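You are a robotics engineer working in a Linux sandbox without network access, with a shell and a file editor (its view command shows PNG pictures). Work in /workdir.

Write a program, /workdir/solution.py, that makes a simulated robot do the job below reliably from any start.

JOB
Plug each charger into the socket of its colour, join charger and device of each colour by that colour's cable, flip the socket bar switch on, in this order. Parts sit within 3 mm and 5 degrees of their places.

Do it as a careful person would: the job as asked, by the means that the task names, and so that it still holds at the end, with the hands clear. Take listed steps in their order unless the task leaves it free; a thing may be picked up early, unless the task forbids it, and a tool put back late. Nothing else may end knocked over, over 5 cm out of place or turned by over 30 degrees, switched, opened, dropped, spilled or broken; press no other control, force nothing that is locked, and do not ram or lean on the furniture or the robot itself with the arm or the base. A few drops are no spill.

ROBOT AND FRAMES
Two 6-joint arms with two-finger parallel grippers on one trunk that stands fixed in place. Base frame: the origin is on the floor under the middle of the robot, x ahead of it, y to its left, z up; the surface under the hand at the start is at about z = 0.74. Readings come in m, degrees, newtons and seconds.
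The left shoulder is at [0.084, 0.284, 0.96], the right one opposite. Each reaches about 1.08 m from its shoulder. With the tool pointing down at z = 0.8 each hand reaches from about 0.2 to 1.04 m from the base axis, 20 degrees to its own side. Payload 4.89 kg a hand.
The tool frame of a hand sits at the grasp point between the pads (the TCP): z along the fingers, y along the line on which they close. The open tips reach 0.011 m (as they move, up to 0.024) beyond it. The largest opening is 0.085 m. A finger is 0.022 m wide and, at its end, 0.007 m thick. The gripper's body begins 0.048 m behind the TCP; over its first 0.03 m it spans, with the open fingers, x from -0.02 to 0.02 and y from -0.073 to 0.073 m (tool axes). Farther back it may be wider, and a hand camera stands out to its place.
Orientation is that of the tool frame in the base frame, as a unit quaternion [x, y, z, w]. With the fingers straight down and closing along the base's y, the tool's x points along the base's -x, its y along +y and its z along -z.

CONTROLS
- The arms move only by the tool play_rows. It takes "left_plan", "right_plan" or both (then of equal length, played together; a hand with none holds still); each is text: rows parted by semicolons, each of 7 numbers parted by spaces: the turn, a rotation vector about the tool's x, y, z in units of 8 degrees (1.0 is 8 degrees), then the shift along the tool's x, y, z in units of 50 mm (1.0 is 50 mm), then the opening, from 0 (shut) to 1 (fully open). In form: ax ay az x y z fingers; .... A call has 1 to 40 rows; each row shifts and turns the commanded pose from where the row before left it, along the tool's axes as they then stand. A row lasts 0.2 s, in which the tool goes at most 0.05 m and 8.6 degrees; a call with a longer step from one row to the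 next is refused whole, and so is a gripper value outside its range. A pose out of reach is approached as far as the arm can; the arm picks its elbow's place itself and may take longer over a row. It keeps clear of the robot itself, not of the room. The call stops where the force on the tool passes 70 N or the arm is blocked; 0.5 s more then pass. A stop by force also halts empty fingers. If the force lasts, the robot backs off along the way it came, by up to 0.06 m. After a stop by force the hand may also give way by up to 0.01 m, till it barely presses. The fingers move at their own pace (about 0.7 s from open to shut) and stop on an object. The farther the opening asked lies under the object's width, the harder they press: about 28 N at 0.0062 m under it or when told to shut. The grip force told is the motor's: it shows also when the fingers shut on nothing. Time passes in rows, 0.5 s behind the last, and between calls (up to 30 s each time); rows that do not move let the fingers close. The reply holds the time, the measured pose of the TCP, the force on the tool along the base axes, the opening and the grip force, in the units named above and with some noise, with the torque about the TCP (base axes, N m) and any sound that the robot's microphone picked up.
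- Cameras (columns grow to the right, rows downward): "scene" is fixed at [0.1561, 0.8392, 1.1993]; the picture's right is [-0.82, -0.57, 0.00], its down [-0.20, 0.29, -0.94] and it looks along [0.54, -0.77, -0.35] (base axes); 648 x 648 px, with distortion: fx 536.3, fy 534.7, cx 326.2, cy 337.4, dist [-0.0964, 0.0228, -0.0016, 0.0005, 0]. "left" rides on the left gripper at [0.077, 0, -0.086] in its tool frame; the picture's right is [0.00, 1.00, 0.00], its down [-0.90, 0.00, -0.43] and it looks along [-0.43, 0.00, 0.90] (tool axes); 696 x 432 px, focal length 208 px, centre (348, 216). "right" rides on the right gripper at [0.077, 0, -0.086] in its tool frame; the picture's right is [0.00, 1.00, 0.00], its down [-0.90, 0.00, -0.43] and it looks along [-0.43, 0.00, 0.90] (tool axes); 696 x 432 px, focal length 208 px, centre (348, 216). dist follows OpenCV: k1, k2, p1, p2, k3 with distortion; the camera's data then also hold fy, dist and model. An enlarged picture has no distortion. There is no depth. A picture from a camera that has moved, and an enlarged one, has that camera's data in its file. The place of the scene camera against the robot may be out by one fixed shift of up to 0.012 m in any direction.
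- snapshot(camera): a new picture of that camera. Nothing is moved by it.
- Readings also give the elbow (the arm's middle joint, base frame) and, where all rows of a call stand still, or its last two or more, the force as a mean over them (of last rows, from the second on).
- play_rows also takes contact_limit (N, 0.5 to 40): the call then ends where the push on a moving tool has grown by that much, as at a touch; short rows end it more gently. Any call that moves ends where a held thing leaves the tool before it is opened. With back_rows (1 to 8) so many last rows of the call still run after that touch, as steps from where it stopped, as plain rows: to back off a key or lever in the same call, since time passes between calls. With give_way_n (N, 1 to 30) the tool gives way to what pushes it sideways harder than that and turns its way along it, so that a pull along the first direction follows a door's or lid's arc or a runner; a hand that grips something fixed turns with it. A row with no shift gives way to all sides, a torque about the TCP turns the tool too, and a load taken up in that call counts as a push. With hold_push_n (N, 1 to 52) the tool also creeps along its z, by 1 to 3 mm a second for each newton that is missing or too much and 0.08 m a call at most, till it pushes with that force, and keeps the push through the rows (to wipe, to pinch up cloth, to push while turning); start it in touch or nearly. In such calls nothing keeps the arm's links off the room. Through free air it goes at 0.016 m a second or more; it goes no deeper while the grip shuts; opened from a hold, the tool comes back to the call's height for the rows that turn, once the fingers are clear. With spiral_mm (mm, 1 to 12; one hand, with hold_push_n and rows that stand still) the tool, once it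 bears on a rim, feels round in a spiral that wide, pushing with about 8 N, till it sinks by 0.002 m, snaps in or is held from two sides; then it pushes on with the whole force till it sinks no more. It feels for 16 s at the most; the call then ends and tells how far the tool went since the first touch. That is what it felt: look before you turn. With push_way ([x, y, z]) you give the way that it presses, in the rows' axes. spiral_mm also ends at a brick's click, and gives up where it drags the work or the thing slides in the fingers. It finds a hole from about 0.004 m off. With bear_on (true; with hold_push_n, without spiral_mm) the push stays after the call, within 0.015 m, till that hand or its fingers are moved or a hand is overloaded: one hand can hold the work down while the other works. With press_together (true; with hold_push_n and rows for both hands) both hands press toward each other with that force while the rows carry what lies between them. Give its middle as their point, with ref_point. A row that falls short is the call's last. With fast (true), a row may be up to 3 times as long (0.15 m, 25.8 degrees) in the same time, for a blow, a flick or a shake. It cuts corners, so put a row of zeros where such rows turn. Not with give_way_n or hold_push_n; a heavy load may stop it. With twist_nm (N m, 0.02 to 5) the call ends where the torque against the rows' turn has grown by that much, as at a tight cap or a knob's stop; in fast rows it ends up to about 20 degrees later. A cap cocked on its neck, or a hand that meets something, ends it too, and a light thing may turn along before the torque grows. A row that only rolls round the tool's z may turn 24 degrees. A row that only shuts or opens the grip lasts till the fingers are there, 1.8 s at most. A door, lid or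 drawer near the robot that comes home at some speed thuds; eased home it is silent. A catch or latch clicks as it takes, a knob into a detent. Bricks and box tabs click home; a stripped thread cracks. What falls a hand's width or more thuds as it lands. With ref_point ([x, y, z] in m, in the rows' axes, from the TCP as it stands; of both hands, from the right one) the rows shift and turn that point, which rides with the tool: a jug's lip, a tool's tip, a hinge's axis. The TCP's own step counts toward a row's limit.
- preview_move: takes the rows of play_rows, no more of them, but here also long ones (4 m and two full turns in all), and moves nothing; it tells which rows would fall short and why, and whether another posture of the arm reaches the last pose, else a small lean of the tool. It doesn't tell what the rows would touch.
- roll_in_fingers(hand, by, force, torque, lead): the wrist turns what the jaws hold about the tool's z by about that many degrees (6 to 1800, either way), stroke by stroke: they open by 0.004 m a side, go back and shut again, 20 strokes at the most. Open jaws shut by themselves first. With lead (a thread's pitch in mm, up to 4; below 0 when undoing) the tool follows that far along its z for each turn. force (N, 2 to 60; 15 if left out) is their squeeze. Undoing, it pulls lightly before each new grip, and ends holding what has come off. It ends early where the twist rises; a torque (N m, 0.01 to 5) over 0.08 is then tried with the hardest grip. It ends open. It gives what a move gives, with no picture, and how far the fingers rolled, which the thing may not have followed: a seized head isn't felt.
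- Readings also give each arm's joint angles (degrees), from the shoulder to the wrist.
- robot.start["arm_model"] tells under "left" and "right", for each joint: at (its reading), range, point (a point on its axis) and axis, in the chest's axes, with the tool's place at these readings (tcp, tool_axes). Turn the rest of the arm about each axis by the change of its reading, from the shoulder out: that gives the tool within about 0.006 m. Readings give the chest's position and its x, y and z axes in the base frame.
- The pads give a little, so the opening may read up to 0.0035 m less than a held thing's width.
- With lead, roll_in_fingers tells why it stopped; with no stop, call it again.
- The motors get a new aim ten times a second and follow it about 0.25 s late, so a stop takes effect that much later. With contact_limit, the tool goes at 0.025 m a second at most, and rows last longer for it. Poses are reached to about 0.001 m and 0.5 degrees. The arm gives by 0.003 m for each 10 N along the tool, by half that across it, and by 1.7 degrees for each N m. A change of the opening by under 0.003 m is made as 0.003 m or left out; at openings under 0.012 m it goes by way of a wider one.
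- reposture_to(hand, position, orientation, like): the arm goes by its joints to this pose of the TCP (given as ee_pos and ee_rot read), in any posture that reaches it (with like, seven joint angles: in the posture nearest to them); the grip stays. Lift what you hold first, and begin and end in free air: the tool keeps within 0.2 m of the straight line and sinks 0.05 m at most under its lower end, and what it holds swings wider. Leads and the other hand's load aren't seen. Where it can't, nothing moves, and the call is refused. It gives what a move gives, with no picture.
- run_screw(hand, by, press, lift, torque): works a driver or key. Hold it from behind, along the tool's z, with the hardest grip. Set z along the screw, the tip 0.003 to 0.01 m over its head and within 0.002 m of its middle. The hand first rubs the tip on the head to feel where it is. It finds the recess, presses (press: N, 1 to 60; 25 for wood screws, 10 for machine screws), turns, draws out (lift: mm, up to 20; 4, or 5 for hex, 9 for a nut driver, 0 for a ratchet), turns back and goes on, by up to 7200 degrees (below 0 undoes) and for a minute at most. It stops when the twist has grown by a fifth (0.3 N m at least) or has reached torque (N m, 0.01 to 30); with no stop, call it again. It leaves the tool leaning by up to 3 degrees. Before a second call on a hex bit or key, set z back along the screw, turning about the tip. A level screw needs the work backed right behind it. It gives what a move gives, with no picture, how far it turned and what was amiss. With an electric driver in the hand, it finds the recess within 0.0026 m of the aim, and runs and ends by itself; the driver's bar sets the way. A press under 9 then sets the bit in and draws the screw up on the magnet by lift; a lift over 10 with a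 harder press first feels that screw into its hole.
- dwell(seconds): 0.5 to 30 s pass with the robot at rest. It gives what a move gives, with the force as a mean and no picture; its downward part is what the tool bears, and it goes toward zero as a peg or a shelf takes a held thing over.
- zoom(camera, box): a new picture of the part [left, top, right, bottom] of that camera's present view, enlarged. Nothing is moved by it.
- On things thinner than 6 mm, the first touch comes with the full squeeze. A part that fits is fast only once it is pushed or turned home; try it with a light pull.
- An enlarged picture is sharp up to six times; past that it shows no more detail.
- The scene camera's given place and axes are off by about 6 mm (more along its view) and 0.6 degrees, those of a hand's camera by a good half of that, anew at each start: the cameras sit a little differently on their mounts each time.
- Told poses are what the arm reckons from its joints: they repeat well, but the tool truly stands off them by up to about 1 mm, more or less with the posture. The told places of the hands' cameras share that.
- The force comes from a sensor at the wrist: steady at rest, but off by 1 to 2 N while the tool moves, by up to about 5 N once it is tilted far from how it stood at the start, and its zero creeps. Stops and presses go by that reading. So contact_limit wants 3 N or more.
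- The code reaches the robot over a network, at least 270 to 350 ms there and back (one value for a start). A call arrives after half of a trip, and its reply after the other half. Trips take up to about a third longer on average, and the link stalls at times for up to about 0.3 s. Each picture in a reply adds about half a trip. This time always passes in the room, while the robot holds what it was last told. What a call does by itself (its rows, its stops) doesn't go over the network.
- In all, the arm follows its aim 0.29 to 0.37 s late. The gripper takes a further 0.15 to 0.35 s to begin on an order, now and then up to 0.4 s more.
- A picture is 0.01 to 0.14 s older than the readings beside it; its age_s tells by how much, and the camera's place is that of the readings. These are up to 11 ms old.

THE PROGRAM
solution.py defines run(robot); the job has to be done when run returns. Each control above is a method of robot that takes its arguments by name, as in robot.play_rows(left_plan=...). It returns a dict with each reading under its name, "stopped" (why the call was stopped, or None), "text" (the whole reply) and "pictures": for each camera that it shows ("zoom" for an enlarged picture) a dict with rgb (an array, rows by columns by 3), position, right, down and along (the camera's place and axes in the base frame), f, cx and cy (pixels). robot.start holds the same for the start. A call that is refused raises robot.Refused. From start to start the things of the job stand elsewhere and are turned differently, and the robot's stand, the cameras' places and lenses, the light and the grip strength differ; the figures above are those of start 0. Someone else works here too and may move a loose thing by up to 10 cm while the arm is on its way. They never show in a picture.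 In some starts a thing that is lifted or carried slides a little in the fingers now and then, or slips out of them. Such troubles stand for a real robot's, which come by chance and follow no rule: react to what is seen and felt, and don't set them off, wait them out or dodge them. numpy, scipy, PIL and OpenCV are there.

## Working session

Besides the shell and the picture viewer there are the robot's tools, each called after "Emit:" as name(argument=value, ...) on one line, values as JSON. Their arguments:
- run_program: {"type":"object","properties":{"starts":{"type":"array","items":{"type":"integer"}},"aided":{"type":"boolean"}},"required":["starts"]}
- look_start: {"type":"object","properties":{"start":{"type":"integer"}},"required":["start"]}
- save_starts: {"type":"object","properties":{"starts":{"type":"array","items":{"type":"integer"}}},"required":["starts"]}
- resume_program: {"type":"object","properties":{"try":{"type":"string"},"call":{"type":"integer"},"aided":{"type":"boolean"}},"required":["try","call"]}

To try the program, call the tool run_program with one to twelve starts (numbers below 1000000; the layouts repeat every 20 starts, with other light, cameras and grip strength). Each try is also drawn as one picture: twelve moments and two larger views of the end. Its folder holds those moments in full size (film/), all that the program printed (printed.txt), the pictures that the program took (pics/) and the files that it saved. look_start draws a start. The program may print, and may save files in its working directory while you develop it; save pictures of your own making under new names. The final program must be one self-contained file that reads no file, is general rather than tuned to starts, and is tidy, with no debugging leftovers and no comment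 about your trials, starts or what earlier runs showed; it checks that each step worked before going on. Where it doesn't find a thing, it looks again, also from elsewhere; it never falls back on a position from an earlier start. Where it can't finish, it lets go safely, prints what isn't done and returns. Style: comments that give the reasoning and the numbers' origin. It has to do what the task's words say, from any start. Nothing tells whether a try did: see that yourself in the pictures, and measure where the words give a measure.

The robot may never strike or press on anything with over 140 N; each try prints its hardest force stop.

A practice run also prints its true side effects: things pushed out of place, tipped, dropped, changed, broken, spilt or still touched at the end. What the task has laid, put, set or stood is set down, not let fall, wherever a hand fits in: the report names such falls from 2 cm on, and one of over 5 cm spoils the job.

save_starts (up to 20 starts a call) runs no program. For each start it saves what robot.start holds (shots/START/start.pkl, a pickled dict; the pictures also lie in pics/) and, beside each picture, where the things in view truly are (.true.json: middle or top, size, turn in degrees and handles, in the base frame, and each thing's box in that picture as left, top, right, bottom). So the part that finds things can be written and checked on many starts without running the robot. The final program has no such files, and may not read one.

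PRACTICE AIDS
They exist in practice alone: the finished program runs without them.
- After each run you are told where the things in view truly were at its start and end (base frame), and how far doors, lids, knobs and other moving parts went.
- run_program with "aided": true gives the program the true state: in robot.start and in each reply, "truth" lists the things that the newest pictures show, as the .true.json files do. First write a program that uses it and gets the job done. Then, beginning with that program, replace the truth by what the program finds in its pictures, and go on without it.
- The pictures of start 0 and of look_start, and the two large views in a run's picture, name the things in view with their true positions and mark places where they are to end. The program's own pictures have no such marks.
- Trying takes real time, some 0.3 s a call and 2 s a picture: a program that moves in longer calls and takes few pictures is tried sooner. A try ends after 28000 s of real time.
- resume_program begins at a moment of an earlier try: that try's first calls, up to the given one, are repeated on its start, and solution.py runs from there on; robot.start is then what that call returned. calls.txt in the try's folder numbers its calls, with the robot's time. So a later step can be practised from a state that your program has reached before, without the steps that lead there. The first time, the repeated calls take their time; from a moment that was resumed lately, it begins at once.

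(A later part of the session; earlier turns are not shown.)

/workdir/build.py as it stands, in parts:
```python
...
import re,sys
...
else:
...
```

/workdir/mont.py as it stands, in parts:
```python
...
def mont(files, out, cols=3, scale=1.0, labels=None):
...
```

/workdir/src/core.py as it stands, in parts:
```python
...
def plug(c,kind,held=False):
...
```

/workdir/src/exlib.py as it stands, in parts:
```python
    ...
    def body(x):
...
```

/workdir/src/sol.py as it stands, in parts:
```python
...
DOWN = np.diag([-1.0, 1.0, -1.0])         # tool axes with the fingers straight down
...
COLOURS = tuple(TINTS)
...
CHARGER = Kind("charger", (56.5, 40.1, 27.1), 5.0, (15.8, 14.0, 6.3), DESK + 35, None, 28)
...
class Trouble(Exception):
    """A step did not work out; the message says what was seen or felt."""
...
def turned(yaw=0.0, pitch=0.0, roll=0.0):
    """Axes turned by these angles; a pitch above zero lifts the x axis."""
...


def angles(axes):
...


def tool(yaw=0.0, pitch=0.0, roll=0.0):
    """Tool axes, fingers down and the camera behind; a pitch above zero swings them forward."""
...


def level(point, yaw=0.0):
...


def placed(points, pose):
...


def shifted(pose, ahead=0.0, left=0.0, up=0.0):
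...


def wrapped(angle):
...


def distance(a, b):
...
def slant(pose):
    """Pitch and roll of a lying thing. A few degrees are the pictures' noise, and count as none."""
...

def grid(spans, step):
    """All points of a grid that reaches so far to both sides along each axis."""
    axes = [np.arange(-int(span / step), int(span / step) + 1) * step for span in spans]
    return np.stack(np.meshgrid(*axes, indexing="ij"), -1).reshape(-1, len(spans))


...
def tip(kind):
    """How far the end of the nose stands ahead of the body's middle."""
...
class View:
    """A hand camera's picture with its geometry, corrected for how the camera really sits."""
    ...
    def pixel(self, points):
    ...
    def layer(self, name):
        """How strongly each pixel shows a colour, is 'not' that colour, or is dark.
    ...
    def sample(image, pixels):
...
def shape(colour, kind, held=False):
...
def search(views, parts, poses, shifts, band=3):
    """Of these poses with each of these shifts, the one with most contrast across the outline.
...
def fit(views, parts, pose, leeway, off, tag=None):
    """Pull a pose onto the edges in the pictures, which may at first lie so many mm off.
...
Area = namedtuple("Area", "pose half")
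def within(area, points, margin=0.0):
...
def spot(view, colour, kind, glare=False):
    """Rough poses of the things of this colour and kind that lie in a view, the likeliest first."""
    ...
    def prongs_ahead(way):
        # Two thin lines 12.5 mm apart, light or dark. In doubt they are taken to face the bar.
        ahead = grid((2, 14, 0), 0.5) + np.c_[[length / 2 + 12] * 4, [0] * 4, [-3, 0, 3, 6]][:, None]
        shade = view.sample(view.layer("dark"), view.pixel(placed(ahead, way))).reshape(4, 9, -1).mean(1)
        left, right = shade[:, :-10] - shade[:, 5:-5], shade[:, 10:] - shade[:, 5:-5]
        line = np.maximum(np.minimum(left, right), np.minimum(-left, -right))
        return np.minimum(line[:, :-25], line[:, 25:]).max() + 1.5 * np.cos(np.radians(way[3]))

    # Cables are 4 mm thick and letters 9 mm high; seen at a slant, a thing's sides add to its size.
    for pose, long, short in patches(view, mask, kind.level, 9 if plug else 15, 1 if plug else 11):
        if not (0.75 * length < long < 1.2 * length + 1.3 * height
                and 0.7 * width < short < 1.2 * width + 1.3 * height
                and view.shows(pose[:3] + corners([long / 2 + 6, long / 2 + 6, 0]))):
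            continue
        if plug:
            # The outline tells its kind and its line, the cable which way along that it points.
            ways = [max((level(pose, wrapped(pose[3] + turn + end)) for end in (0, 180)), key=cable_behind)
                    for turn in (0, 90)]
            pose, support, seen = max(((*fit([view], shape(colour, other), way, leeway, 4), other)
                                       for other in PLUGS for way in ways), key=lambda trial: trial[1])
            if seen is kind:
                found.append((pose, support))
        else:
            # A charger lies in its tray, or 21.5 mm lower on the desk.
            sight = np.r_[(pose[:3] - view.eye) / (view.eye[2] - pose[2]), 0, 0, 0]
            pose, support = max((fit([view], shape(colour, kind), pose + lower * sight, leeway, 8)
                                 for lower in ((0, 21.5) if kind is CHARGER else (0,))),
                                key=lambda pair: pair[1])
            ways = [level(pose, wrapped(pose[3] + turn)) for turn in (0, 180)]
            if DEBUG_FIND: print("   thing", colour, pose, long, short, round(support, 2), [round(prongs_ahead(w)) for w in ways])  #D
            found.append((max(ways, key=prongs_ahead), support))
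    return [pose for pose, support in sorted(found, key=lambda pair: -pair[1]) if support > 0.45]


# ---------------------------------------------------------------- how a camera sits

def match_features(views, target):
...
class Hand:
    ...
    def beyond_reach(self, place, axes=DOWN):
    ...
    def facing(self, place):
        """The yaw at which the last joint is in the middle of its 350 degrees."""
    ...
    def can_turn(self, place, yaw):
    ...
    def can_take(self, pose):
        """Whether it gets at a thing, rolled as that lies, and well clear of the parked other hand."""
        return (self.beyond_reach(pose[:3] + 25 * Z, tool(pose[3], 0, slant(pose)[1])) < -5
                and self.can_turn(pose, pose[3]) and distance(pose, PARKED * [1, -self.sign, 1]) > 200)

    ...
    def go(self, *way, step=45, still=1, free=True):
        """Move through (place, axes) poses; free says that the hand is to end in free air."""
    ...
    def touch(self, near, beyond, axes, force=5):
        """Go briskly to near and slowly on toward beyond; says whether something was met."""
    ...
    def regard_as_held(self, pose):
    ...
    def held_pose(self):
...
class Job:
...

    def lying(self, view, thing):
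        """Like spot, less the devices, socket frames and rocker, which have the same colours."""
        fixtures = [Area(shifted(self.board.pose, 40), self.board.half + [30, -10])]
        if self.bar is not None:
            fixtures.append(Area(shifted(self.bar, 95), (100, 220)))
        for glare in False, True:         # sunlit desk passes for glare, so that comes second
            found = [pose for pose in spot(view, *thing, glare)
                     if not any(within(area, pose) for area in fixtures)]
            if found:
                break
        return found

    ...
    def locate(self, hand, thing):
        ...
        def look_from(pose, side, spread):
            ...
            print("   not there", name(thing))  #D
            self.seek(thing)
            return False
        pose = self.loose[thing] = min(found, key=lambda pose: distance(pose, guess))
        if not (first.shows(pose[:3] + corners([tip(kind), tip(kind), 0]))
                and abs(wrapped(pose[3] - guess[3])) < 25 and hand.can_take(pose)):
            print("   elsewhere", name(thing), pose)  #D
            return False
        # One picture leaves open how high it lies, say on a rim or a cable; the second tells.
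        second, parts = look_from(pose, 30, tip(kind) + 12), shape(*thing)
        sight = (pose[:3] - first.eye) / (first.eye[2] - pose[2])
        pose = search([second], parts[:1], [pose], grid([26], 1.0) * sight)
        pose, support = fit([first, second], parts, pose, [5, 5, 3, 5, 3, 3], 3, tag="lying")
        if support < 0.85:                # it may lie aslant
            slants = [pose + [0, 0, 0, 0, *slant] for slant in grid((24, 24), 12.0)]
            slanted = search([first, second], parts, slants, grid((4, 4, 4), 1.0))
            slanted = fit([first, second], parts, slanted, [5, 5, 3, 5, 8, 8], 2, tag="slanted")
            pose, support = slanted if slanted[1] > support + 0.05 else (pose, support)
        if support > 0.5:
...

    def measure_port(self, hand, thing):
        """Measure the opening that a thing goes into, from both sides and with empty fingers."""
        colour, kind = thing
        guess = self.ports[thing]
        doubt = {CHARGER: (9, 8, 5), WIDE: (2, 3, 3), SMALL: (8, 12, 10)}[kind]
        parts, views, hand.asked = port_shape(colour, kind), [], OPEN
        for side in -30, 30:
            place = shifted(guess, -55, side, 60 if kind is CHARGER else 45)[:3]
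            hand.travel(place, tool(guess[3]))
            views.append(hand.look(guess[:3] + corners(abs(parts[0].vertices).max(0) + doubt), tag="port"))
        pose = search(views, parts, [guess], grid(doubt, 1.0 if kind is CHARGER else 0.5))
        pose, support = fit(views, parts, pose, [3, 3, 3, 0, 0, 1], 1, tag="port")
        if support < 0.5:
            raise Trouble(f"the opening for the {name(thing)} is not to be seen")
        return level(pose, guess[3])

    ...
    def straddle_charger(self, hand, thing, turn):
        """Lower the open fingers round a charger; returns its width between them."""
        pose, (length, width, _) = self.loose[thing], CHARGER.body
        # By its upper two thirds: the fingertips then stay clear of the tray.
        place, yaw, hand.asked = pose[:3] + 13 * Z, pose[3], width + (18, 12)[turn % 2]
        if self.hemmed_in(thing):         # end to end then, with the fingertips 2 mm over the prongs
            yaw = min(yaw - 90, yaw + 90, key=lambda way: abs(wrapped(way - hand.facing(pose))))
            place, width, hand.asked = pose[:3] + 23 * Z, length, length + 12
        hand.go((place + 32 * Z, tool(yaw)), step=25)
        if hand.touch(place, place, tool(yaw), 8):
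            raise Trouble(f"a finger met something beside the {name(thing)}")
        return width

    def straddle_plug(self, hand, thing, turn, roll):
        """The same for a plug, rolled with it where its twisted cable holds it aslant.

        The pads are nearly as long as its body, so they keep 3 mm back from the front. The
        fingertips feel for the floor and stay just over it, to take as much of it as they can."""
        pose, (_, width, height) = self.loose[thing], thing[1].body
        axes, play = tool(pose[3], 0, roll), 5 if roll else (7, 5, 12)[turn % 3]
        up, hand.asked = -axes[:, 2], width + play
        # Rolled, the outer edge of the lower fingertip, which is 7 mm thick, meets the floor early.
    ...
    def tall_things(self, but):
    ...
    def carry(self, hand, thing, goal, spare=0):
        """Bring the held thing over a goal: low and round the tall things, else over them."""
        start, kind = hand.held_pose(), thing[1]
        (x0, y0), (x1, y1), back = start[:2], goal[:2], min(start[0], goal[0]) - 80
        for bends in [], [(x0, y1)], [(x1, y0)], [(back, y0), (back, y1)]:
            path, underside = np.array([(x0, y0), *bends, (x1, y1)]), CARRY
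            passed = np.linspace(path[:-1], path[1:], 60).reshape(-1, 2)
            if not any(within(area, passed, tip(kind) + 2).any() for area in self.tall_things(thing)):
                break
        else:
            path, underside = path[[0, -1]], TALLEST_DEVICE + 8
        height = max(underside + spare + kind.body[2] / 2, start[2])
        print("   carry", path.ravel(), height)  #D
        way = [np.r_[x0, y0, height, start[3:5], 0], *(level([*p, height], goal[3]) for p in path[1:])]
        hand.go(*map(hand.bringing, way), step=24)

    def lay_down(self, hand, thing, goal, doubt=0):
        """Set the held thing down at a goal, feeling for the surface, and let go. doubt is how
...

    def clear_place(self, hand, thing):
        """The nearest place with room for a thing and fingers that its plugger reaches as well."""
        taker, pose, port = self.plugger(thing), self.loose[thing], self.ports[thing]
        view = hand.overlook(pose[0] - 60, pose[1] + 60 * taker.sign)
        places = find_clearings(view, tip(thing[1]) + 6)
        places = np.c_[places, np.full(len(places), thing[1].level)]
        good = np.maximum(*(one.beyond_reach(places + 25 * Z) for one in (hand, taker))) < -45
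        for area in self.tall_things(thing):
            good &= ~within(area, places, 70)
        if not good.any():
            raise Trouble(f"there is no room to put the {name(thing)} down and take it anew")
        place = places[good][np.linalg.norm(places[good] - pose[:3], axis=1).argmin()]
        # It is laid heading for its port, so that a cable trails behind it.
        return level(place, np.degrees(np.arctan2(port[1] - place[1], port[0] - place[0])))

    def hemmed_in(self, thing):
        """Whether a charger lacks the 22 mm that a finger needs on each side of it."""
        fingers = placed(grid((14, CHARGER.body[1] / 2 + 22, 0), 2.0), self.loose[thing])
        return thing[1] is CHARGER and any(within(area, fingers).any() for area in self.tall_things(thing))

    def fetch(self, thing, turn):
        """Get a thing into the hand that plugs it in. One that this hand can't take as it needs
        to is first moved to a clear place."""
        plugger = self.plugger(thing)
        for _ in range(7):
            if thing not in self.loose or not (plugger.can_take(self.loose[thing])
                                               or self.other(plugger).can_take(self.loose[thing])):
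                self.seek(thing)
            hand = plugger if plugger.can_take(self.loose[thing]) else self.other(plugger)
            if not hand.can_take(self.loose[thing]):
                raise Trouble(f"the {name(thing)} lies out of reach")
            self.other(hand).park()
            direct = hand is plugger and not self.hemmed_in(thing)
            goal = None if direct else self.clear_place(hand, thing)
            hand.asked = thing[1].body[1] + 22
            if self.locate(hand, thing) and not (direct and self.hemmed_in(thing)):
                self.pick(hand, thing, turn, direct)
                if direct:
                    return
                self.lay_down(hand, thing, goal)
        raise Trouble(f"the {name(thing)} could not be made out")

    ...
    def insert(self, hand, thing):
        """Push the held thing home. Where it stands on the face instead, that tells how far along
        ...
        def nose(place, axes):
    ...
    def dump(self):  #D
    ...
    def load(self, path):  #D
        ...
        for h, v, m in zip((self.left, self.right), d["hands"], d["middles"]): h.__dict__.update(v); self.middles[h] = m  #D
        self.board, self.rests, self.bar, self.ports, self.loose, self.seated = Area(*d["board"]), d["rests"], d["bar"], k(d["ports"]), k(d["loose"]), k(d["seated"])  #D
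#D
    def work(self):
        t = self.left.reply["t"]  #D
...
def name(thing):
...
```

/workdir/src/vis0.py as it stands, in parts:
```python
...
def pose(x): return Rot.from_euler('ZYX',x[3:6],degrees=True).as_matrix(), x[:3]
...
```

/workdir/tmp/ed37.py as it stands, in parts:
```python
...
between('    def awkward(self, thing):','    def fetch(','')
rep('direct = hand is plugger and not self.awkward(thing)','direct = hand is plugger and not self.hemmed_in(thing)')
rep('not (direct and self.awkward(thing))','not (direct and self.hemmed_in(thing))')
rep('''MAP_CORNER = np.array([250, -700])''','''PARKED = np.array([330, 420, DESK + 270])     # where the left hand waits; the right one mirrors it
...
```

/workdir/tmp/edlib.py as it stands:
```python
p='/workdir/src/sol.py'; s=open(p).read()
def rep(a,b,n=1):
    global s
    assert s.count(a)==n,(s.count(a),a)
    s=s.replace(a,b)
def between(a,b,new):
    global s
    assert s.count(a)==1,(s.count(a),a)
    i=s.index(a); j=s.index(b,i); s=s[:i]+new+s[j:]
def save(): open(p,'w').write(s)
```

View /workdir/v/a.png

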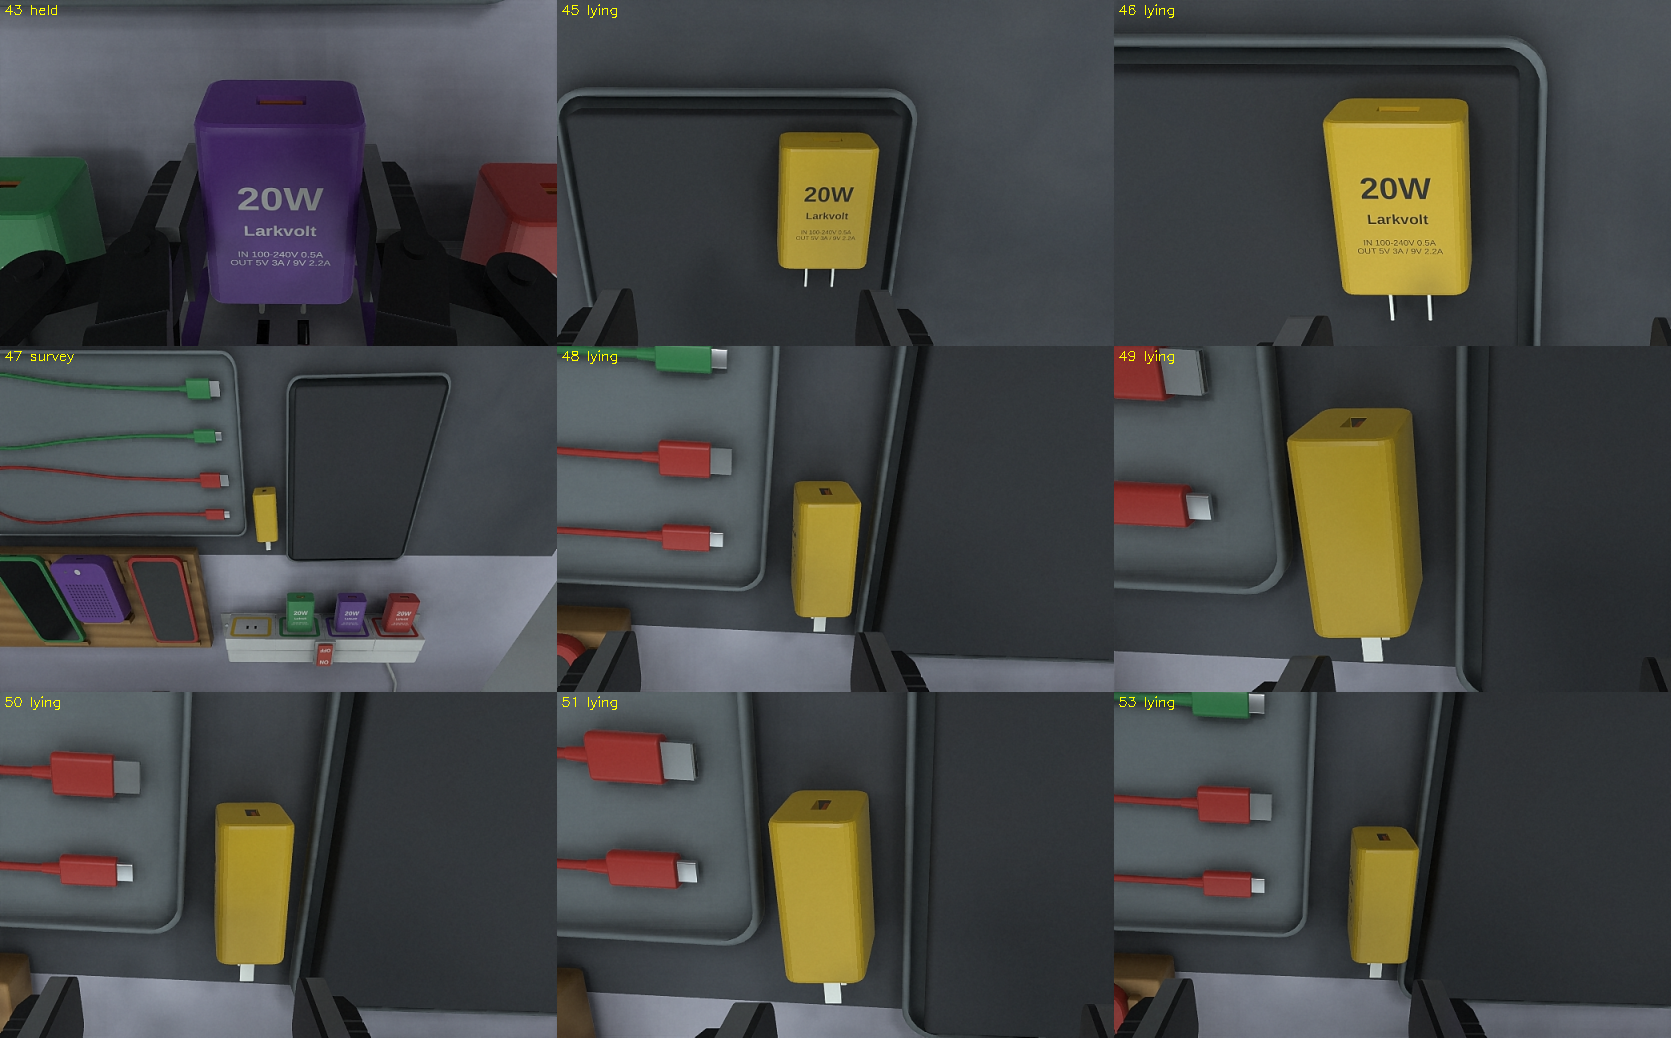

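```bash
cd /workdir && cat > tmp/lab.py <<'EOF'
import sys,glob,re,pickle,numpy as np,cv2
sys.path.insert(0,'/workdir/src')
import sol
from sol import *
from scipy import ndimage
def V(l): return View(l['pic'],l['offset'],l['mount'],l['cast'])
def lettering(view,pose,half=12):
    face=grid((16,half,0),0.5)+CHARGER.body[2]/2*Z
    shade=view.sample(view.layer("dark"),view.pixel(placed(face,pose))).reshape(65,-1)
    return np.percentile(abs(shade-ndimage.gaussian_filter(shade,5)),90)
if __name__=='__main__':
  out=[]
  for d in sorted(glob.glob('/workdir/runs/02[4789]_*')):
    try: L=pickle.load(open(d+'/log.pkl','rb'))
    except Exception as e: continue
    cur=None
    for line in open(d+'/printed.txt'):
        m=re.match(r'===== (\w+) (\w+)',line)
        if m: cur=m.groups()
        m=re.match(r'\s+fit (\d+) lying \[(.*)\] ([\d.]+)',line)
        if m and cur[1]=='charger':
            n=int(m[1]); pose=np.array(m[2].split(),float); s=float(m[3])
            out.append((d[-12:],cur[0],n,s,pose[5],lettering(V(L[n-1]),pose)))
  pickle.dump(out,open('/workdir/tmp/lab.pkl','wb'))
  for c in COLOURS:
    v=np.array([o[5] for o in out if o[1]==c and o[3]>0.6]); print(c,len(v),np.percentile(v,[0,2,10,50,100]))
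  s=np.array([o[3] for o in out if '103' not in o[0]]); print('support',np.percentile(s,[0,1,2,5,10,50])*100)
  print([ (o[0],o[1],o[2],o[3],round(o[5],1)) for o in out if o[3]<0.72 and '103' not in o[0]])
  print('103',[(o[2],round(float(o[5]),1)) for o in out if '103' in o[0]])
EOF
python3 tmp/lab.py
```

```text
red 50 [ 5.   6.5  8.2 16.5 19.6]
yellow 49 [ 6.3  8.   9.8 13.8 16.9]
green 46 [ 5.4  5.7  7.3 16.4 18.6]
purple 50 [ 1.9  2.5  5.  14.6 17.2]
support [40.  44.9 49.9 71.4 82.  90. ]
[('/024_start42', 'green', 27, 0.43, np.float32(16.3)), ('/024_start42', 'purple', 42, 0.56, np.float32(14.1)), ('/024_start42', 'purple', 51, 0.55, np.float32(17.2)), ('/024_start42', 'purple', 54, 0.45, np.float32(17.5)), ('/024_start42', 'purple', 57, 0.62, np.float32(16.3)), ('/027_start71', 'green', 32, 0.59, np.float32(15.5)), ('/028_start88', 'red', 29, 0.5, np.float32(18.8)), ('/028_start96', 'purple', 39, 0.61, np.float32(14.9)), ('/028_start98', 'red', 29, 0.4, np.float32(16.0)), ('/028_start98', 'purple', 46, 0.48, np.float32(14.7))]
103 [(29, 18.2), (34, 19.6), (37, 18.7), (42, 17.2), (47, 16.5), (50, 3.7), (52, 8.4), (55, 4.6), (57, 4.7), (59, 4.6), (61, 16.2), (63, 4.9), (70, 5.7), (76, 3.7), (78, 6.1), (81, 8.5), (83, 6.1), (93, 5.5), (96, 7.0), (98, 7.9), (104, 5.4), (106, 3.1), (108, 2.3), (115, 5.5), (117, 4.8)]
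```

```bash
cd /workdir && cat > tmp/lab2.py <<'EOF'
import sys,pickle,numpy as np,cv2
sys.path.insert(0,'/workdir')
from mont import mont
out=pickle.load(open('/workdir/tmp/lab.pkl','rb'))
sel=sorted([o for o in out if '103' not in o[0]],key=lambda o:o[5])[:8]+[o for o in out if o[3]<0.62 and '103' not in o[0]][:8]
ims=[];names=[]
for o in sel:
    L=pickle.load(open('/workdir/runs/'+o[0].strip('/')+'/log.pkl','rb')) if o[0].startswith('/') else pickle.load(open('/workdir/runs/'+o[0]+'/log.pkl','rb'))
    ims.append(L[o[2]-1]['pic']['rgb'][...,::-1].copy()); names.append('%s %d s%.2f l%.1f'%(o[0],o[2],o[3],o[5]))
mont(ims,'/workdir/v/a.png',4,0.55,names)
EOF
python3 tmp/lab2.py
```

```text
(no output)
```

View /workdir/v/a.png

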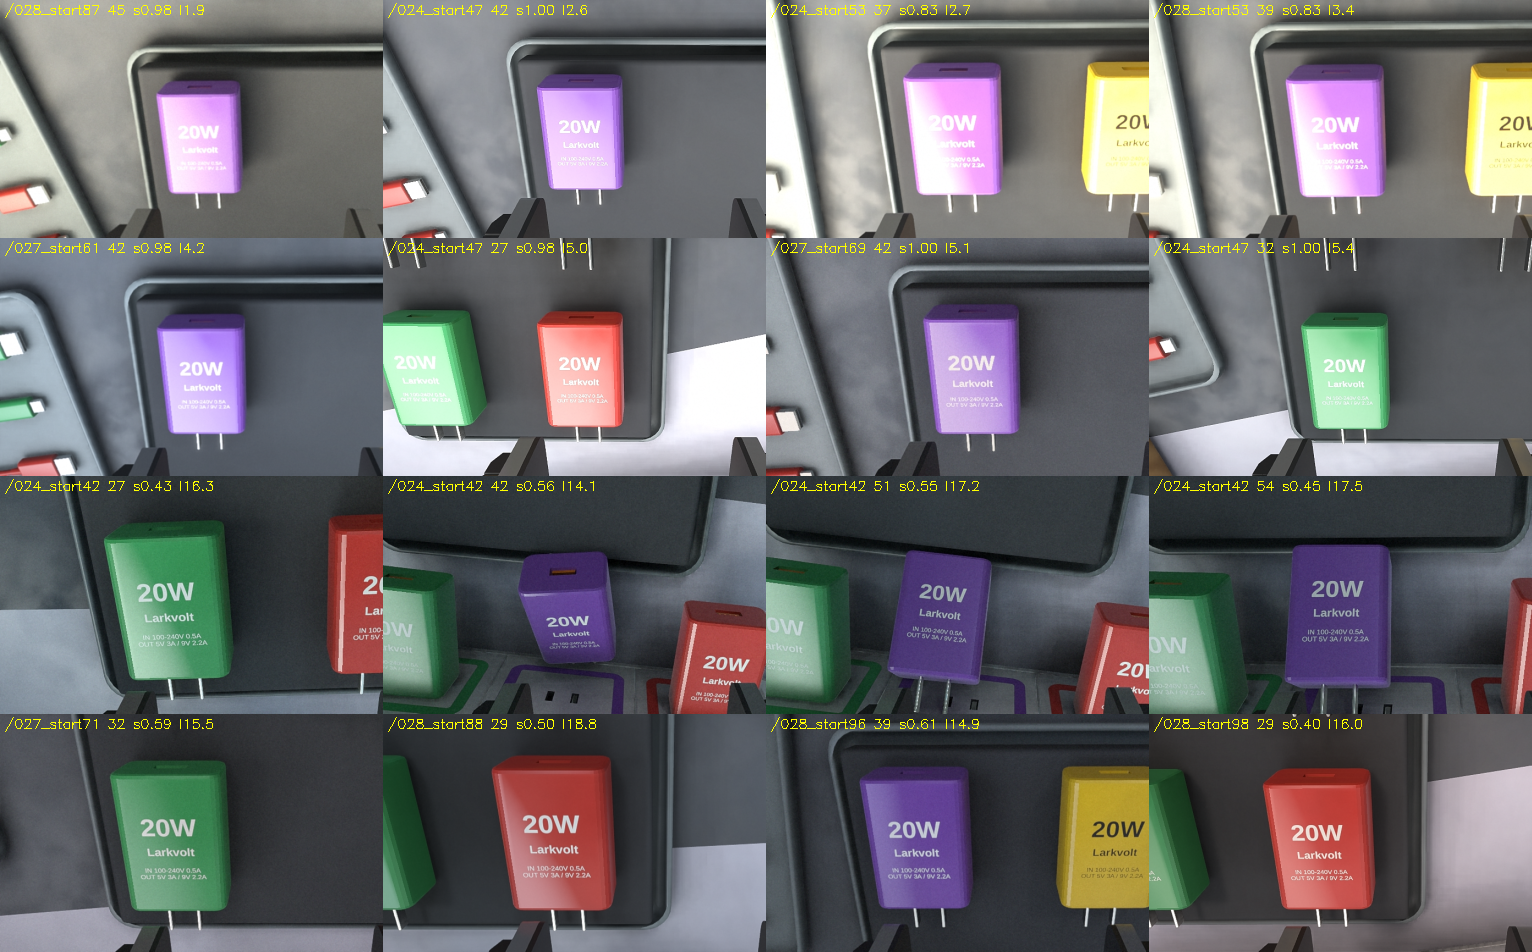

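```bash
cd /workdir && cat > tmp/lab3.py <<'EOF'
import sys,glob,re,pickle,io,contextlib,numpy as np,cv2
sys.path.insert(0,'/workdir/src')
from sol import *
from scipy import ndimage
def V(l): return View(l['pic'],l['offset'],l['mount'],l['cast'])
def lettering(view,pose,layer,h=None):
    face=grid((16,12,0),0.5)+(h or CHARGER.body[2]/2)*Z
    if h: face=grid((16,7,0),0.5)+h*Z
    shade=view.sample(view.layer(layer),view.pixel(placed(face,pose))).reshape(65,-1)
    return np.percentile(abs(shade-ndimage.gaussian_filter(shade,5)),90)
def measured(first,second,parts,pose):
    sight=(pose[:3]-first.eye)/(first.eye[2]-pose[2])
    pose=search([second],parts[:1],[pose],grid([26],1.0)*sight)
    pose,support=fit([first,second],parts,pose,[5,5,3,5,3,3],3)
    if support<0.85:
        slants=[pose+[0,0,0,0,*s] for s in grid((24,24),12.0)]
        sl=search([first,second],parts,slants,grid((4,4,4),1.0))
        sl=fit([first,second],parts,sl,[5,5,3,5,8,8],2)
        pose,support=sl if sl[1]>support+0.05 else (pose,support)
    return pose,support
out=[]
for d in sorted(glob.glob('/workdir/runs/02[4789]_*')):
    try: L=pickle.load(open(d+'/log.pkl','rb'))
    except Exception as e: continue
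    cur=None
    for line in open(d+'/printed.txt'):
        m=re.match(r'===== (\w+) (\w+)',line)
        if m: cur=m.groups()
        m=re.match(r'\s+fit (\d+) lying \[(.*)\] ([\d.]+)',line)
        if m and cur[1]=='charger':
            n=int(m[1]); pose=np.array(m[2].split(),float); s=float(m[3])
            a,b=V(L[n-2]),V(L[n-1])
            if s>0.62 and not ('103' in d and n>48): out.append((cur[0],[max(lettering(v,pose,l) for v in (a,b)) for l in (cur[0],'dark')]))
            if s<0.72 and (n<66 or '103' not in d):
                r=[measured(a,b,shape(cur[0],CHARGER),np.r_[pose[:4],0,roll]) for roll in (0,90,45,-45)]
                print(d[-12:],n,s,*['%s %.2f'%(np.rint(p[[0,1,2,4,5]]).astype(int),q) for p,q in r])
                if '103' in d: print('    blank',[round(float(lettering(v,np.r_[r[1][0][:5],r[1][0][5]-90],l,20.05)),1) for v in (a,b) for l in (cur[0],'dark')])
for c in COLOURS:
    v=np.array([o[1] for o in out if o[0]==c]); print(c,len(v),np.percentile(v[:,0],[0,2,10,50,100]),np.percentile(v[:,1],[0,2,10,50,100]))
EOF
time python3 tmp/lab3.py
```

```text
/024_start42 27 0.43 [746 225 776   0   1] 0.93 [757 228 751  15  76] 0.49 [747 228 767   6  71] 0.51 [746 226 779   0 -47] 0.53
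/024_start42 42 0.56 [824 286 764 -26   1] 0.90 [817 285 787  12 121] 0.39 [820 286 775  11  59] 0.41 [821 286 768  13 -59] 0.47
/024_start42 51 0.55 [828 272 767  39   2] 0.84 [835 278 751 -33  88] 0.42 [827 270 762  14  45] 0.50 [827 272 764  13 -62] 0.52
/024_start42 54 0.45 [820 272 773  10   5] 0.43 [829 273 756  16  68] 0.55 [829 272 767  39   1] 0.80 [824 271 777  14 -59] 0.46
/024_start42 57 0.62 [828 272 768  39   3] 0.88 [831 278 764  34  91] 0.59 [825 272 770  14  58] 0.46 [825 272 774  12 -59] 0.50
/027_start71 32 0.59 [714 277 776   0   0] 0.96 [721 282 763 -25  85] 0.50 [714 277 776   0   0] 0.96 [714 277 776   0   0] 0.96
/028_start88 29 0.5 [738 349 776   0   0] 0.96 [755 349 741   1  91] 0.60 [738 349 776   0   0] 0.96 [738 349 780   0 -11] 0.59
/028_start96 39 0.61 [580 252 777   0   1] 0.94 [579 251 791   0  84] 0.47 [580 252 777   0   1] 0.95 [580 251 779   0 -23] 0.55
/028_start98 29 0.4 [837 298 752  -1   0] 0.53 [827 299 766 -27  84] 0.51 [823 297 769   4  72] 0.55 [838 299 748   2 -36] 0.34
/028_start98 46 0.48 [714 229 777   0   1] 0.96 [722 233 760 -13  88] 0.42 [714 229 777   0   1] 0.96 [722 228 776   0 -57] 0.45
029_start103 50 0.2 [665 166 741   0  -2] 0.43 [651 161 759   0  91] 0.85 [650 163 759   1  76] 0.39 [644 160 774  18 -77] 0.39
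    blank [0.8, 0.5, 1.1, 0.5]
029_start103 52 0.54 [647 168 771  -4  -3] 0.54 [643 164 790  -4  74] 0.37 [645 167 775   0  45] 0.43 [647 168 771  -4  -5] 0.55
    blank [29.4, 24.1, 5.4, 1.8]
029_start103 55 0.45 [655 172 758  -3  -3] 0.45 [650 169 760   1  91] 0.88 [646 163 770   2  17] 0.38 [654 174 762  -3 -48] 0.49
    blank [0.8, 0.5, 0.9, 0.5]
029_start103 57 0.41 [654 172 759  -3  -3] 0.41 [650 168 760   0  91] 0.93 [647 164 769   0   6] 0.40 [650 170 760   0 -82] 0.72
    blank [1.0, 0.6, 0.9, 0.5]
029_start103 59 0.43 [651 174 763   8   3] 0.43 [650 169 760   0  91] 0.87 [645 164 775  14   7] 0.35 [650 170 760   0 -83] 0.71
    blank [1.0, 0.6, 0.9, 0.5]
029_start103 61 0.46 [646 176 772   0  -4] 0.46 [647 172 776  -2  85] 0.55 [647 172 774  29  71] 0.45 [650 170 761   1 -82] 0.73
    blank [30.3, 20.5, 0.8, 0.5]
029_start103 63 0.11 [657 175 754  12   0] 0.45 [647 172 776  -1  84] 0.56 [650 167 760   0  85] 0.69 [650 170 761   0 -83] 0.73
    blank [26.5, 18.6, 1.1, 0.5]
red 50 [26.5 27.5 30.3 36.6 43.6] [ 9.7  9.9 13.1 17.  19.6]
yellow 49 [ 3.1  3.4  5.1 10.7 15.1] [ 6.3  8.  10.1 13.8 16.9]
green 46 [15.5 15.6 17.9 23.1 26.9] [ 7.5  9.5 12.  16.7 18.6]
purple 48 [12.6 14.  16.7 21.  25.4] [ 3.2  4.5  9.3 14.7 17.2]
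real	0m57.731s
user	0m54.430s
sys	0m2.603s
```

```bash
cd /workdir/tmp && cat > ed44.py <<'EOF'
from edlib import *
rep('''        return np.minimum(line[:, :-25], line[:, 25:]).max() + 1.5 * np.cos(np.radians(way[3]))
''','''        return np.minimum(line[:, :-25], line[:, 25:]).max()
''')
rep('''        # Two thin lines 12.5 mm apart, light or dark. In doubt they are taken to face the bar.
''','''        # Two thin lines 12.5 mm apart, light or dark.
''')
rep("and 0.7 * width < short","and 0.6 * width < short")
rep('''            # A charger lies in its tray, or 21.5 mm lower on the desk.
            sight = np.r_[(pose[:3] - view.eye) / (view.eye[2] - pose[2]), 0, 0, 0]
            pose, support = max((fit([view], shape(colour, kind), pose + lower * sight, leeway, 8)
                                 for lower in ((0, 21.5) if kind is CHARGER else (0,))),
                                key=lambda pair: pair[1])
            ways = [level(pose, wrapped(pose[3] + turn)) for turn in (0, 180)]
''','''            # A charger lies in its tray or 21.5 mm lower on the desk; on its side, 6.5 mm higher.
            lies = [(0, 0), (21.5, 0), (-6.5, 90), (15, 90)] if kind is CHARGER else [(0, 0)]
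            sight = (pose[:3] - view.eye) / (view.eye[2] - pose[2])
            pose, support = max((fit([view], shape(colour, kind), pose + [*lower * sight, 0, 0, roll],
                                     leeway, 8) for lower, roll in lies),
                                key=lambda pair: pair[1] - 0.15 * toppled(pair[0]))
            ways = [level(pose, wrapped(pose[3] + turn)) for turn in (0, 180)]
''')
rep('''            found.append((max(ways, key=prongs_ahead), support))
''','''            # In doubt, as on its side where one prong hides the other, it is taken to face the bar.
            found.append((max(ways, key=lambda way: prongs_ahead(way) * (not toppled(pose))
                              + 1.5 * np.cos(np.radians(way[3]))), support))
''')
rep('''def grid(spans, step):''','''def toppled(pose):
    """Whether a charger is rolled so far that fingers closing on its sides would turn it on edge."""
    return abs(pose[5]) > 25


def grid(spans, step):''')
save()
EOF
python3 ed44.py; cd ..; cat > tmp/lab4.py <<'EOF'
import sys,glob,re,pickle,time,numpy as np,cv2
sys.path.insert(0,'/workdir/src')
from sol import *
def V(l): return View(l['pic'],l['offset'],l['mount'],l['cast'])
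f=lambda p,q:'%s %.2f'%(np.rint(p).astype(int),q)
for d in sorted(glob.glob('/workdir/runs/02[4789]_*')):
    try: L=pickle.load(open(d+'/log.pkl','rb'))
    except Exception as e: continue
    cur=None
    for line in open(d+'/printed.txt'):
        m=re.match(r'===== (\w+) (\w+)',line)
        if m: cur=m.groups()
        m=re.match(r'\s+fit (\d+) lying \[(.*)\] ([\d.]+)',line)
        if m and cur[1]=='charger':
            n=int(m[1]); pose=np.array(m[2].split(),float); s=float(m[3])
            if s>=0.76 or ('103' in d and n>85): continue
            a,b=V(L[n-2]),V(L[n-1]); parts=shape(cur[0],CHARGER)
            found=spot(a,cur[0],CHARGER) or spot(a,cur[0],CHARGER,True)
            if not found: print(d[-12:],n,'none'); continue
            p0=min(found,key=lambda p:distance(p,pose))
            sight=(p0[:3]-a.eye)/(a.eye[2]-p0[2])
            p1=search([b],parts,[p0],grid([26],1.0)*sight)
            p2,s2=fit([a,b],parts,p1,[5,5,3,5,3,3],3)
            t=time.time()
            slants=[p0+[0,0,0,0,*sl] for sl in grid((36,90),18.0)]
            shifts=(grid([28],2.0)*sight+grid((4,4,0),2.0)[:,None]).reshape(-1,3)
            p3=search([a,b],parts,slants,shifts,band=6)
            p4,s4=fit([a,b],parts,p3,[5,5,3,5,8,8],3)
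            print(d[-12:],n,s,'spot',np.rint(p0[:4]).astype(int),'z%.0f'%p1[2],f(p2,s2),'->',f(p4,s4),'%.1fs'%(time.time()-t))
EOF
python3 tmp/lab4.py
```

```text
/024_start42 27 0.43 spot [759 231 752   1] z774 [752 226 770   1   1  -8] 0.43 -> [752 230 761  -1 -24 -95] 0.45 1.2s
/024_start42 42 0.56 spot [822 286 771  10] z775 [823 286 770  10  -8   2] 0.56 -> [824 286 764  10 -26   2] 0.94 0.9s
/024_start42 51 0.55 spot [830 275 754   4] z765 [827 271 761   1  14   0] 0.55 -> [828 272 767   1  39   2] 0.85 0.7s
/024_start42 54 0.45 spot [831 274 754   2] z764 [824 271 768   3  14   5] 0.45 -> [829 272 767   1  39   1] 0.80 1.2s
/024_start42 57 0.62 spot [827 274 769   4] z775 [825 272 770   1  13   3] 0.62 -> [828 272 767   1  40  -1] 0.79 1.1s
/024_start55 108 0.73 spot [738 185 778   1] z785 [736 183 781   0   1   0] 0.73 -> [736 183 781   0   1   0] 0.72 1.1s
/027_start71 32 0.59 spot [732 284 749  -5] z775 [719 277 776  -5   0   0] 0.59 -> [721 281 768  -5   0  73] 0.42 1.0s
/028_start88 29 0.5 spot [755 355 748  -3] z774 [744 349 771  -3   3  -5] 0.50 -> [747 352 768  -2  16  73] 0.45 1.0s
/028_start96 39 0.61 spot [595 261 751   8] z775 [585 252 777   8   0   1] 0.61 -> [585 252 777   8   0   0] 0.62 1.0s
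/028_start98 29 0.4 spot [836 298 753  -9] z744 [838 298 748  -9   2  -5] 0.40 -> [824 299 772  -9   0 -92] 0.48 1.1s
/028_start98 46 0.48 spot [730 233 753  -9] z775 [720 228 776  -9   0  -1] 0.48 -> [715 229 774  -8  10   0] 0.58 1.2s
029_start103 50 0.2 spot [650 160 763   3] z774 [648 157 772   2  -5  -3] 0.42 -> [651 161 759   3   0 -89] 0.85 1.4s
029_start103 52 0.54 spot [650 161 760   3] z739 [658 160 740   3  -1   1] 0.34 -> [650 161 760   3   1 -89] 0.88 1.3s
029_start103 55 0.45 spot [650 168 761   3] z774 [646 168 772   1  -1  -3] 0.45 -> [650 169 760   2   0 -89] 0.88 1.3s
029_start103 57 0.41 spot [650 168 760   2] z775 [646 169 772   1   0  -4] 0.45 -> [650 168 760   2   0 -89] 0.95 1.1s
029_start103 59 0.43 spot [660 175 749   2] z767 [655 172 759   2  -2  -3] 0.43 -> [650 169 760   2   0 -89] 0.87 1.1s
029_start103 61 0.46 spot [650 168 760   2] z740 [659 167 740   2   0  -3] 0.35 -> [650 168 760   2   1 -89] 0.89 1.0s
029_start103 63 0.11 spot [664 176 744   2] z770 [652 172 768   2  -1   1] 0.11 -> [650 170 761   2   0 -83] 0.75 1.1s
029_start103 70 0.42 spot [650 176 761   1] z774 [645 171 774   1   0   0] 0.40 -> [650 176 760   1   0 -91] 0.88 1.0s
029_start103 76 0.3 spot [650 176 762   1] z747 [654 179 754   1   0   1] 0.43 -> [651 176 760   1   0 -91] 0.88 1.2s
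029_start103 78 0.41 spot [651 176 760   1] z740 [659 176 741   1   0   2] 0.34 -> [650 176 761   1   1 -90] 0.96 1.1s
029_start103 81 0.19 spot [651 176 761   1] z740 [662 178 731   1  -1   3] 0.22 -> [651 176 760   1   1 -90] 0.95 0.8s
029_start103 83 0.46 spot [651 177 760   1] z779 [645 174 775   1   0  -1] 0.46 -> [650 176 761   1   1 -90] 0.91 0.7s
```

```bash
cd /workdir/tmp && cat > ed45.py <<'EOF'
from edlib import *
rep('''# ---------------------------------------------------------------- how a camera sits
''','''def lettered(view, colour, pose):
    """Whether a charger's top has its print. That makes for a contrast of 9 or more, grain for 2.

    Its lower half is left out, as something beside a toppled charger may hide that."""
    face = placed(grid((16, 12, 0), 0.5) + CHARGER.body[2] / 2 * Z, pose).reshape(65, -1, 3)
    upper, contrast = face[..., 2] >= np.median(face[..., 2]) - 0.5, 0
    for layer in colour, "dark":
        shade = view.sample(view.layer(layer), view.pixel(face))
        contrast += np.percentile(abs(shade - ndimage.gaussian_filter(shade, 5))[upper], 90)
    print("   print %.1f" % contrast)  #D
    return contrast > 5


# ---------------------------------------------------------------- how a camera sits
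''')
rep('''        return (self.beyond_reach(pose[:3] + 25 * Z, tool(pose[3], 0, slant(pose)[1])) < -5
                and self.can_turn(pose, pose[3]) and''','''        axes = tool(pose[3], 0, np.clip(slant(pose)[1], -40, 40))
        return (self.beyond_reach(pose[:3] + 25 * Z, axes) < -5
                and self.can_turn(pose, pose[3]) and''')
between('''        second, parts = look_from(pose, 30, tip(kind) + 12), shape(*thing)
''','''    def measure_port(''','''        views = [first, look_from(pose, 30, tip(kind) + 12)]
        pose, support = measure_lying(views, thing, pose)
        if support <= 0.5:
            return False
        # A charger's outline is the same upside down, but then its port would not take the plug.
        if kind is CHARGER and self.failures[thing]:
            if toppled(pose):
                views = [look_from(pose, -110 * np.sin(np.radians(pose[5])), tip(kind))]
            if not any(lettered(view, thing[0], pose) for view in views):
                pose[5] = wrapped(pose[5] + 180)
        self.loose[thing] = pose
        return hand.can_take(pose)

''')
rep('''def lettered(view, colour, pose):''','''def measure_lying(views, thing, rough):
    """A spotted thing's pose, and how well it fits, from two views.

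    The first left open how high it lies, say on a rim or a cable; the second tells."""
    parts, sight = shape(*thing), (rough[:3] - views[0].eye) / (views[0].eye[2] - rough[2])

    def tilted(pose, tilts, shifts, band):
        pose = search(views, parts, [pose + [0, 0, 0, 0, *tilt] for tilt in tilts], shifts, band)
        return fit(views, parts, pose, [5, 5, 3, 5, 8, 8], 1 + band / 3, tag="slanted")

    pose = search(views[1:], parts[:1], [rough], grid([26], 1.0) * sight)
    pose, support = fit(views, parts, pose, [5, 5, 3, 5, 3, 3], 3, tag="lying")
    if support < 0.85:                    # it may lie aslant
        trial = tilted(pose, grid((24, 24), 12.0), grid((4, 4, 4), 1.0), 3)
        pose, support = trial if trial[1] > support + 0.05 else (pose, support)
    if support < 0.8 and thing[1] is CHARGER:     # after a fall, it may lie any way up
        shifts = grid([28], 2.0) * sight + grid((4, 4, 0), 2.0)[:, None]
        trial = tilted(rough, grid((36, 90), 18.0), shifts.reshape(-1, 3), 6)
        pose, support = trial if trial[1] > max(support + 0.05, 0.65) else (pose, support)
    return pose, support


def lettered(view, colour, pose):''')
rep('''        # One picture leaves open how high it lies, say on a rim or a cable; the second tells.
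''','')
between('''        pose, (length, width, _) = self.loose[thing], CHARGER.body
''','''    def straddle_plug(''','''        pose, (length, width, _) = self.loose[thing], CHARGER.body
        # By its upper two thirds: the fingertips then stay clear of the tray.
        axes, height, hand.asked = tool(pose[3]), 13, width + (18, 12)[turn % 2]
        if self.awkward(thing):
            # End to end then. To turn it up, the hand starts leaning toward the side of the print.
            lean = 20 * np.sign(pose[5]) * toppled(pose)
            side = max((1, -1), key=lambda side: (hand.can_turn(pose, pose[3] + 90 * side), side * lean,
                                                  -abs(wrapped(pose[3] + 90 * side - hand.facing(pose)))))
            axes, width, hand.asked = tool(pose[3] + 90 * side, abs(lean)), length, length + 12
            # This far open, the fingertips reach 18 mm beyond the TCP; they stay 2 mm off the prongs.
            height = 20 + abs(axes[:, 2] @ turned(*pose[3:]))[1:] @ CHARGER.nose[1:] / 2
        place = pose[:3] - height * axes[:, 2]
        hand.go((place + 32 * Z, axes), step=25)
        if hand.touch(place, place, axes, 8) and hand.place[2] > place[2] + 3:
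            raise Trouble(f"a finger met something beside the {name(thing)}")
        return width

''')
rep('''        way = [np.r_[x0, y0, height, start[3:5], 0], *(level([*p, height], goal[3]) for p in path[1:])]
''','''        way = [np.r_[x0, y0, height, start[3:5], 0], *(level([*p, height], goal[3]) for p in path[1:]),
               np.r_[x1, y1, height, goal[3:]]]
''')
rep('''    def clear_place(self, hand, thing):
''','''    def turn_up(self, hand, thing, goal):
        """Lay a toppled charger down rolled by 75 degrees: it settles on the next face, some 3 mm
        lower, while the hand, which leans by 55 degrees then, still clears the desk."""
        held = level(hand.held_pose(), self.loose[thing][3])
        hand.regard_as_held(held)
        roll = -75 * np.sign(wrapped(angles(hand.axes @ DOWN)[0] - held[3]))
        self.lay_down(hand, thing, np.r_[goal[:5], roll], doubt=10)
        self.loose[thing][5] = 0

    def clear_place(self, hand, thing):
''')
rep('''        for area in self.tall_things(thing):
            good &= ~within(area, places, 70)
''','''        for area in *self.tall_things(thing), self.bar_area():
            good &= ~within(area, places, 110 if self.is_toppled(thing) else 70)
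''')
between('''    def hemmed_in(self, thing):
''','''    def fetch(''','''    def is_toppled(self, thing):
        return thing[1] is CHARGER and toppled(self.loose[thing])

    def awkward(self, thing):
        """Whether a charger has toppled, or lacks the 22 mm that a finger needs on each side."""
        fingers = placed(grid((14, CHARGER.body[1] / 2 + 22, 0), 2.0), self.loose[thing])
        hemmed_in = any(within(area, fingers).any() for area in self.tall_things(thing))
        return thing[1] is CHARGER and hemmed_in or self.is_toppled(thing)

''')
rep("direct = hand is plugger and not self.hemmed_in(thing)","direct = hand is plugger and not self.awkward(thing)")
rep("not (direct and self.hemmed_in(thing))","not (direct and self.awkward(thing))")
rep('''                self.lay_down(hand, thing, goal)
        raise''','''                (self.turn_up if self.is_toppled(thing) else self.lay_down)(hand, thing, goal)
        raise''')
rep('''            fixtures.append(Area(shifted(self.bar, 95), (100, 220)))
''','''            fixtures.append(self.bar_area())
''')
rep('''    def lying(self, view, thing):
''','''    def bar_area(self):
        """The bar, 400 mm long, and the desk behind it that it hides."""
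        return Area(shifted(self.bar, 95), (100, 220))

    def lying(self, view, thing):
''')
save()
EOF
python3 ed45.py; cd ..; grep -n "def locate" -A42 src/sol.py | tail -28; grep -n "258.8\|^ *1[45][0-9]\b" runs/029_start103/calls.txt | head -30; cat tmp/edlib.py
```

```text
979-        pose = self.loose[thing] = min(found, key=lambda pose: distance(pose, guess))
980-        if not (first.shows(pose[:3] + corners([tip(kind), tip(kind), 0]))
981-                and abs(wrapped(pose[3] - guess[3])) < 25 and hand.can_take(pose)):
982-            print("   elsewhere", name(thing), pose)  #D
983-            return False
984-        views = [first, look_from(pose, 30, tip(kind) + 12)]
985-        pose, support = measure_lying(views, thing, pose)
986-        if support <= 0.5:
987-            return False
988-        # A charger's outline is the same upside down, but then its port would not take the plug.
989-        if kind is CHARGER and self.failures[thing]:
990-            if toppled(pose):
991-                views = [look_from(pose, -110 * np.sin(np.radians(pose[5])), tip(kind))]
992-            if not any(lettered(view, thing[0], pose) for view in views):
993-                pose[5] = wrapped(pose[5] + 180)
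994-        self.loose[thing] = pose
995-        return hand.can_take(pose)
996-
997-    def measure_port(self, hand, thing):
998-        """Measure the opening that a thing goes into, from both sides and with empty fingers."""
999-        colour, kind = thing
1000-        guess = self.ports[thing]
1001-        doubt = {CHARGER: (9, 8, 5), WIDE: (2, 3, 3), SMALL: (8, 12, 10)}[kind]
1002-        parts, views, hand.asked = port_shape(colour, kind), [], OPEN
1003-        for side in -30, 30:
1004-            place = shifted(guess, -55, side, 60 if kind is CHARGER else 45)[:3]
1005-            hand.travel(place, tool(guess[3]))
1006-            views.append(hand.look(guess[:3] + corners(abs(parts[0].vertices).max(0) + doubt), tag="port"))
140:140 248.3 s play_rows
141:141 250.8 s play_rows
142:142 253.1 s play_rows
143:143 255.6 s play_rows
144:144 257.4 s play_rows
145:145 258.8 s play_rows
146:146 261.1 s play_rows
147:147 261.4 s zoom
148:148 265.2 s play_rows
149:149 265.5 s zoom
150:150 267.7 s play_rows
151:151 268.0 s zoom
152:152 270.4 s play_rows
153:153 270.7 s zoom
154:154 272.7 s play_rows
155:155 273.1 s zoom
156:156 275.8 s play_rows
157:157 278.3 s play_rows
158:158 280.0 s play_rows
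159:159 281.9 s play_rows
p='/workdir/src/sol.py'; s=open(p).read()
def rep(a,b,n=1):
    global s
    assert s.count(a)==n,(s.count(a),a)
    s=s.replace(a,b)
def between(a,b,new):
    global s
    assert s.count(a)==1,(s.count(a),a)
    i=s.index(a); j=s.index(b,i); s=s[:i]+new+s[j:]
def save(): open(p,'w').write(s)
```

```bash
cd /workdir/tmp && cat > ed46.py <<'EOF'
from edlib import *
rep("if kind is CHARGER and self.failures[thing]:","if kind is CHARGER and (self.failures[thing] or toppled(pose)):")
rep('''    face = placed(grid((16, 12, 0), 0.5) + CHARGER.body[2] / 2 * Z, pose).reshape(65, -1, 3)
    upper, contrast = face[..., 2] >= np.median(face[..., 2]) - 0.5, 0
    for layer in colour, "dark":
        shade = view.sample(view.layer(layer), view.pixel(face))
''','''    face = grid((16, 12, 0), 0.5).reshape(65, -1, 3) + CHARGER.body[2] / 2 * Z
    upper, contrast = face[..., 1] * np.sin(np.radians(pose[5])) > -2, 0
    for layer in colour, "dark":
        shade = view.sample(view.layer(layer), view.pixel(placed(face, pose)))
''')
rep('''k(d["loose"]), k(d["seated"])  #D
''','''k(d["loose"]), k(d["seated"])  #D
        self.failures.update([(c, CHARGER) for c in COLOURS])  #D
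''')
save()
EOF
python3 ed46.py; cd ..; python3 build.py debug /workdir/runs/029_start103/state_258.8.pkl 4 && python3 - <<'EOF'
import sys,glob,re,pickle,io,contextlib,numpy as np
sys.path.insert(0,'/workdir/src')
from sol import *
def V(l): return View(l['pic'],l['offset'],l['mount'],l['cast'])
out=[]
for d in sorted(glob.glob('/workdir/runs/02[4789]_*')):
    try: L=pickle.load(open(d+'/log.pkl','rb'))
    except Exception as e: continue
    for line in open(d+'/printed.txt'):
        m=re.match(r'===== (\w+) (\w+)',line)
        if m: cur=m.groups()
        m=re.match(r'\s+fit (\d+) lying \[(.*)\] ([\d.]+)',line)
        if m and cur[1]=='charger' and float(m[3])>0.6:
            n=int(m[1]); pose=np.array(m[2].split(),float)
            b=io.StringIO()
            with contextlib.redirect_stdout(b):
                for k in (1,2): lettered(V(L[n-k]),cur[0],pose)
            out.append(max(map(float,re.findall(r'[\d.]+',b.getvalue()))))
print(len(out),np.sort(out)[:10])
EOF
```

```text
195 [10.9 11.5 13.3 13.4 15.4 15.8 17.1 19.  19.5 19.9]
```

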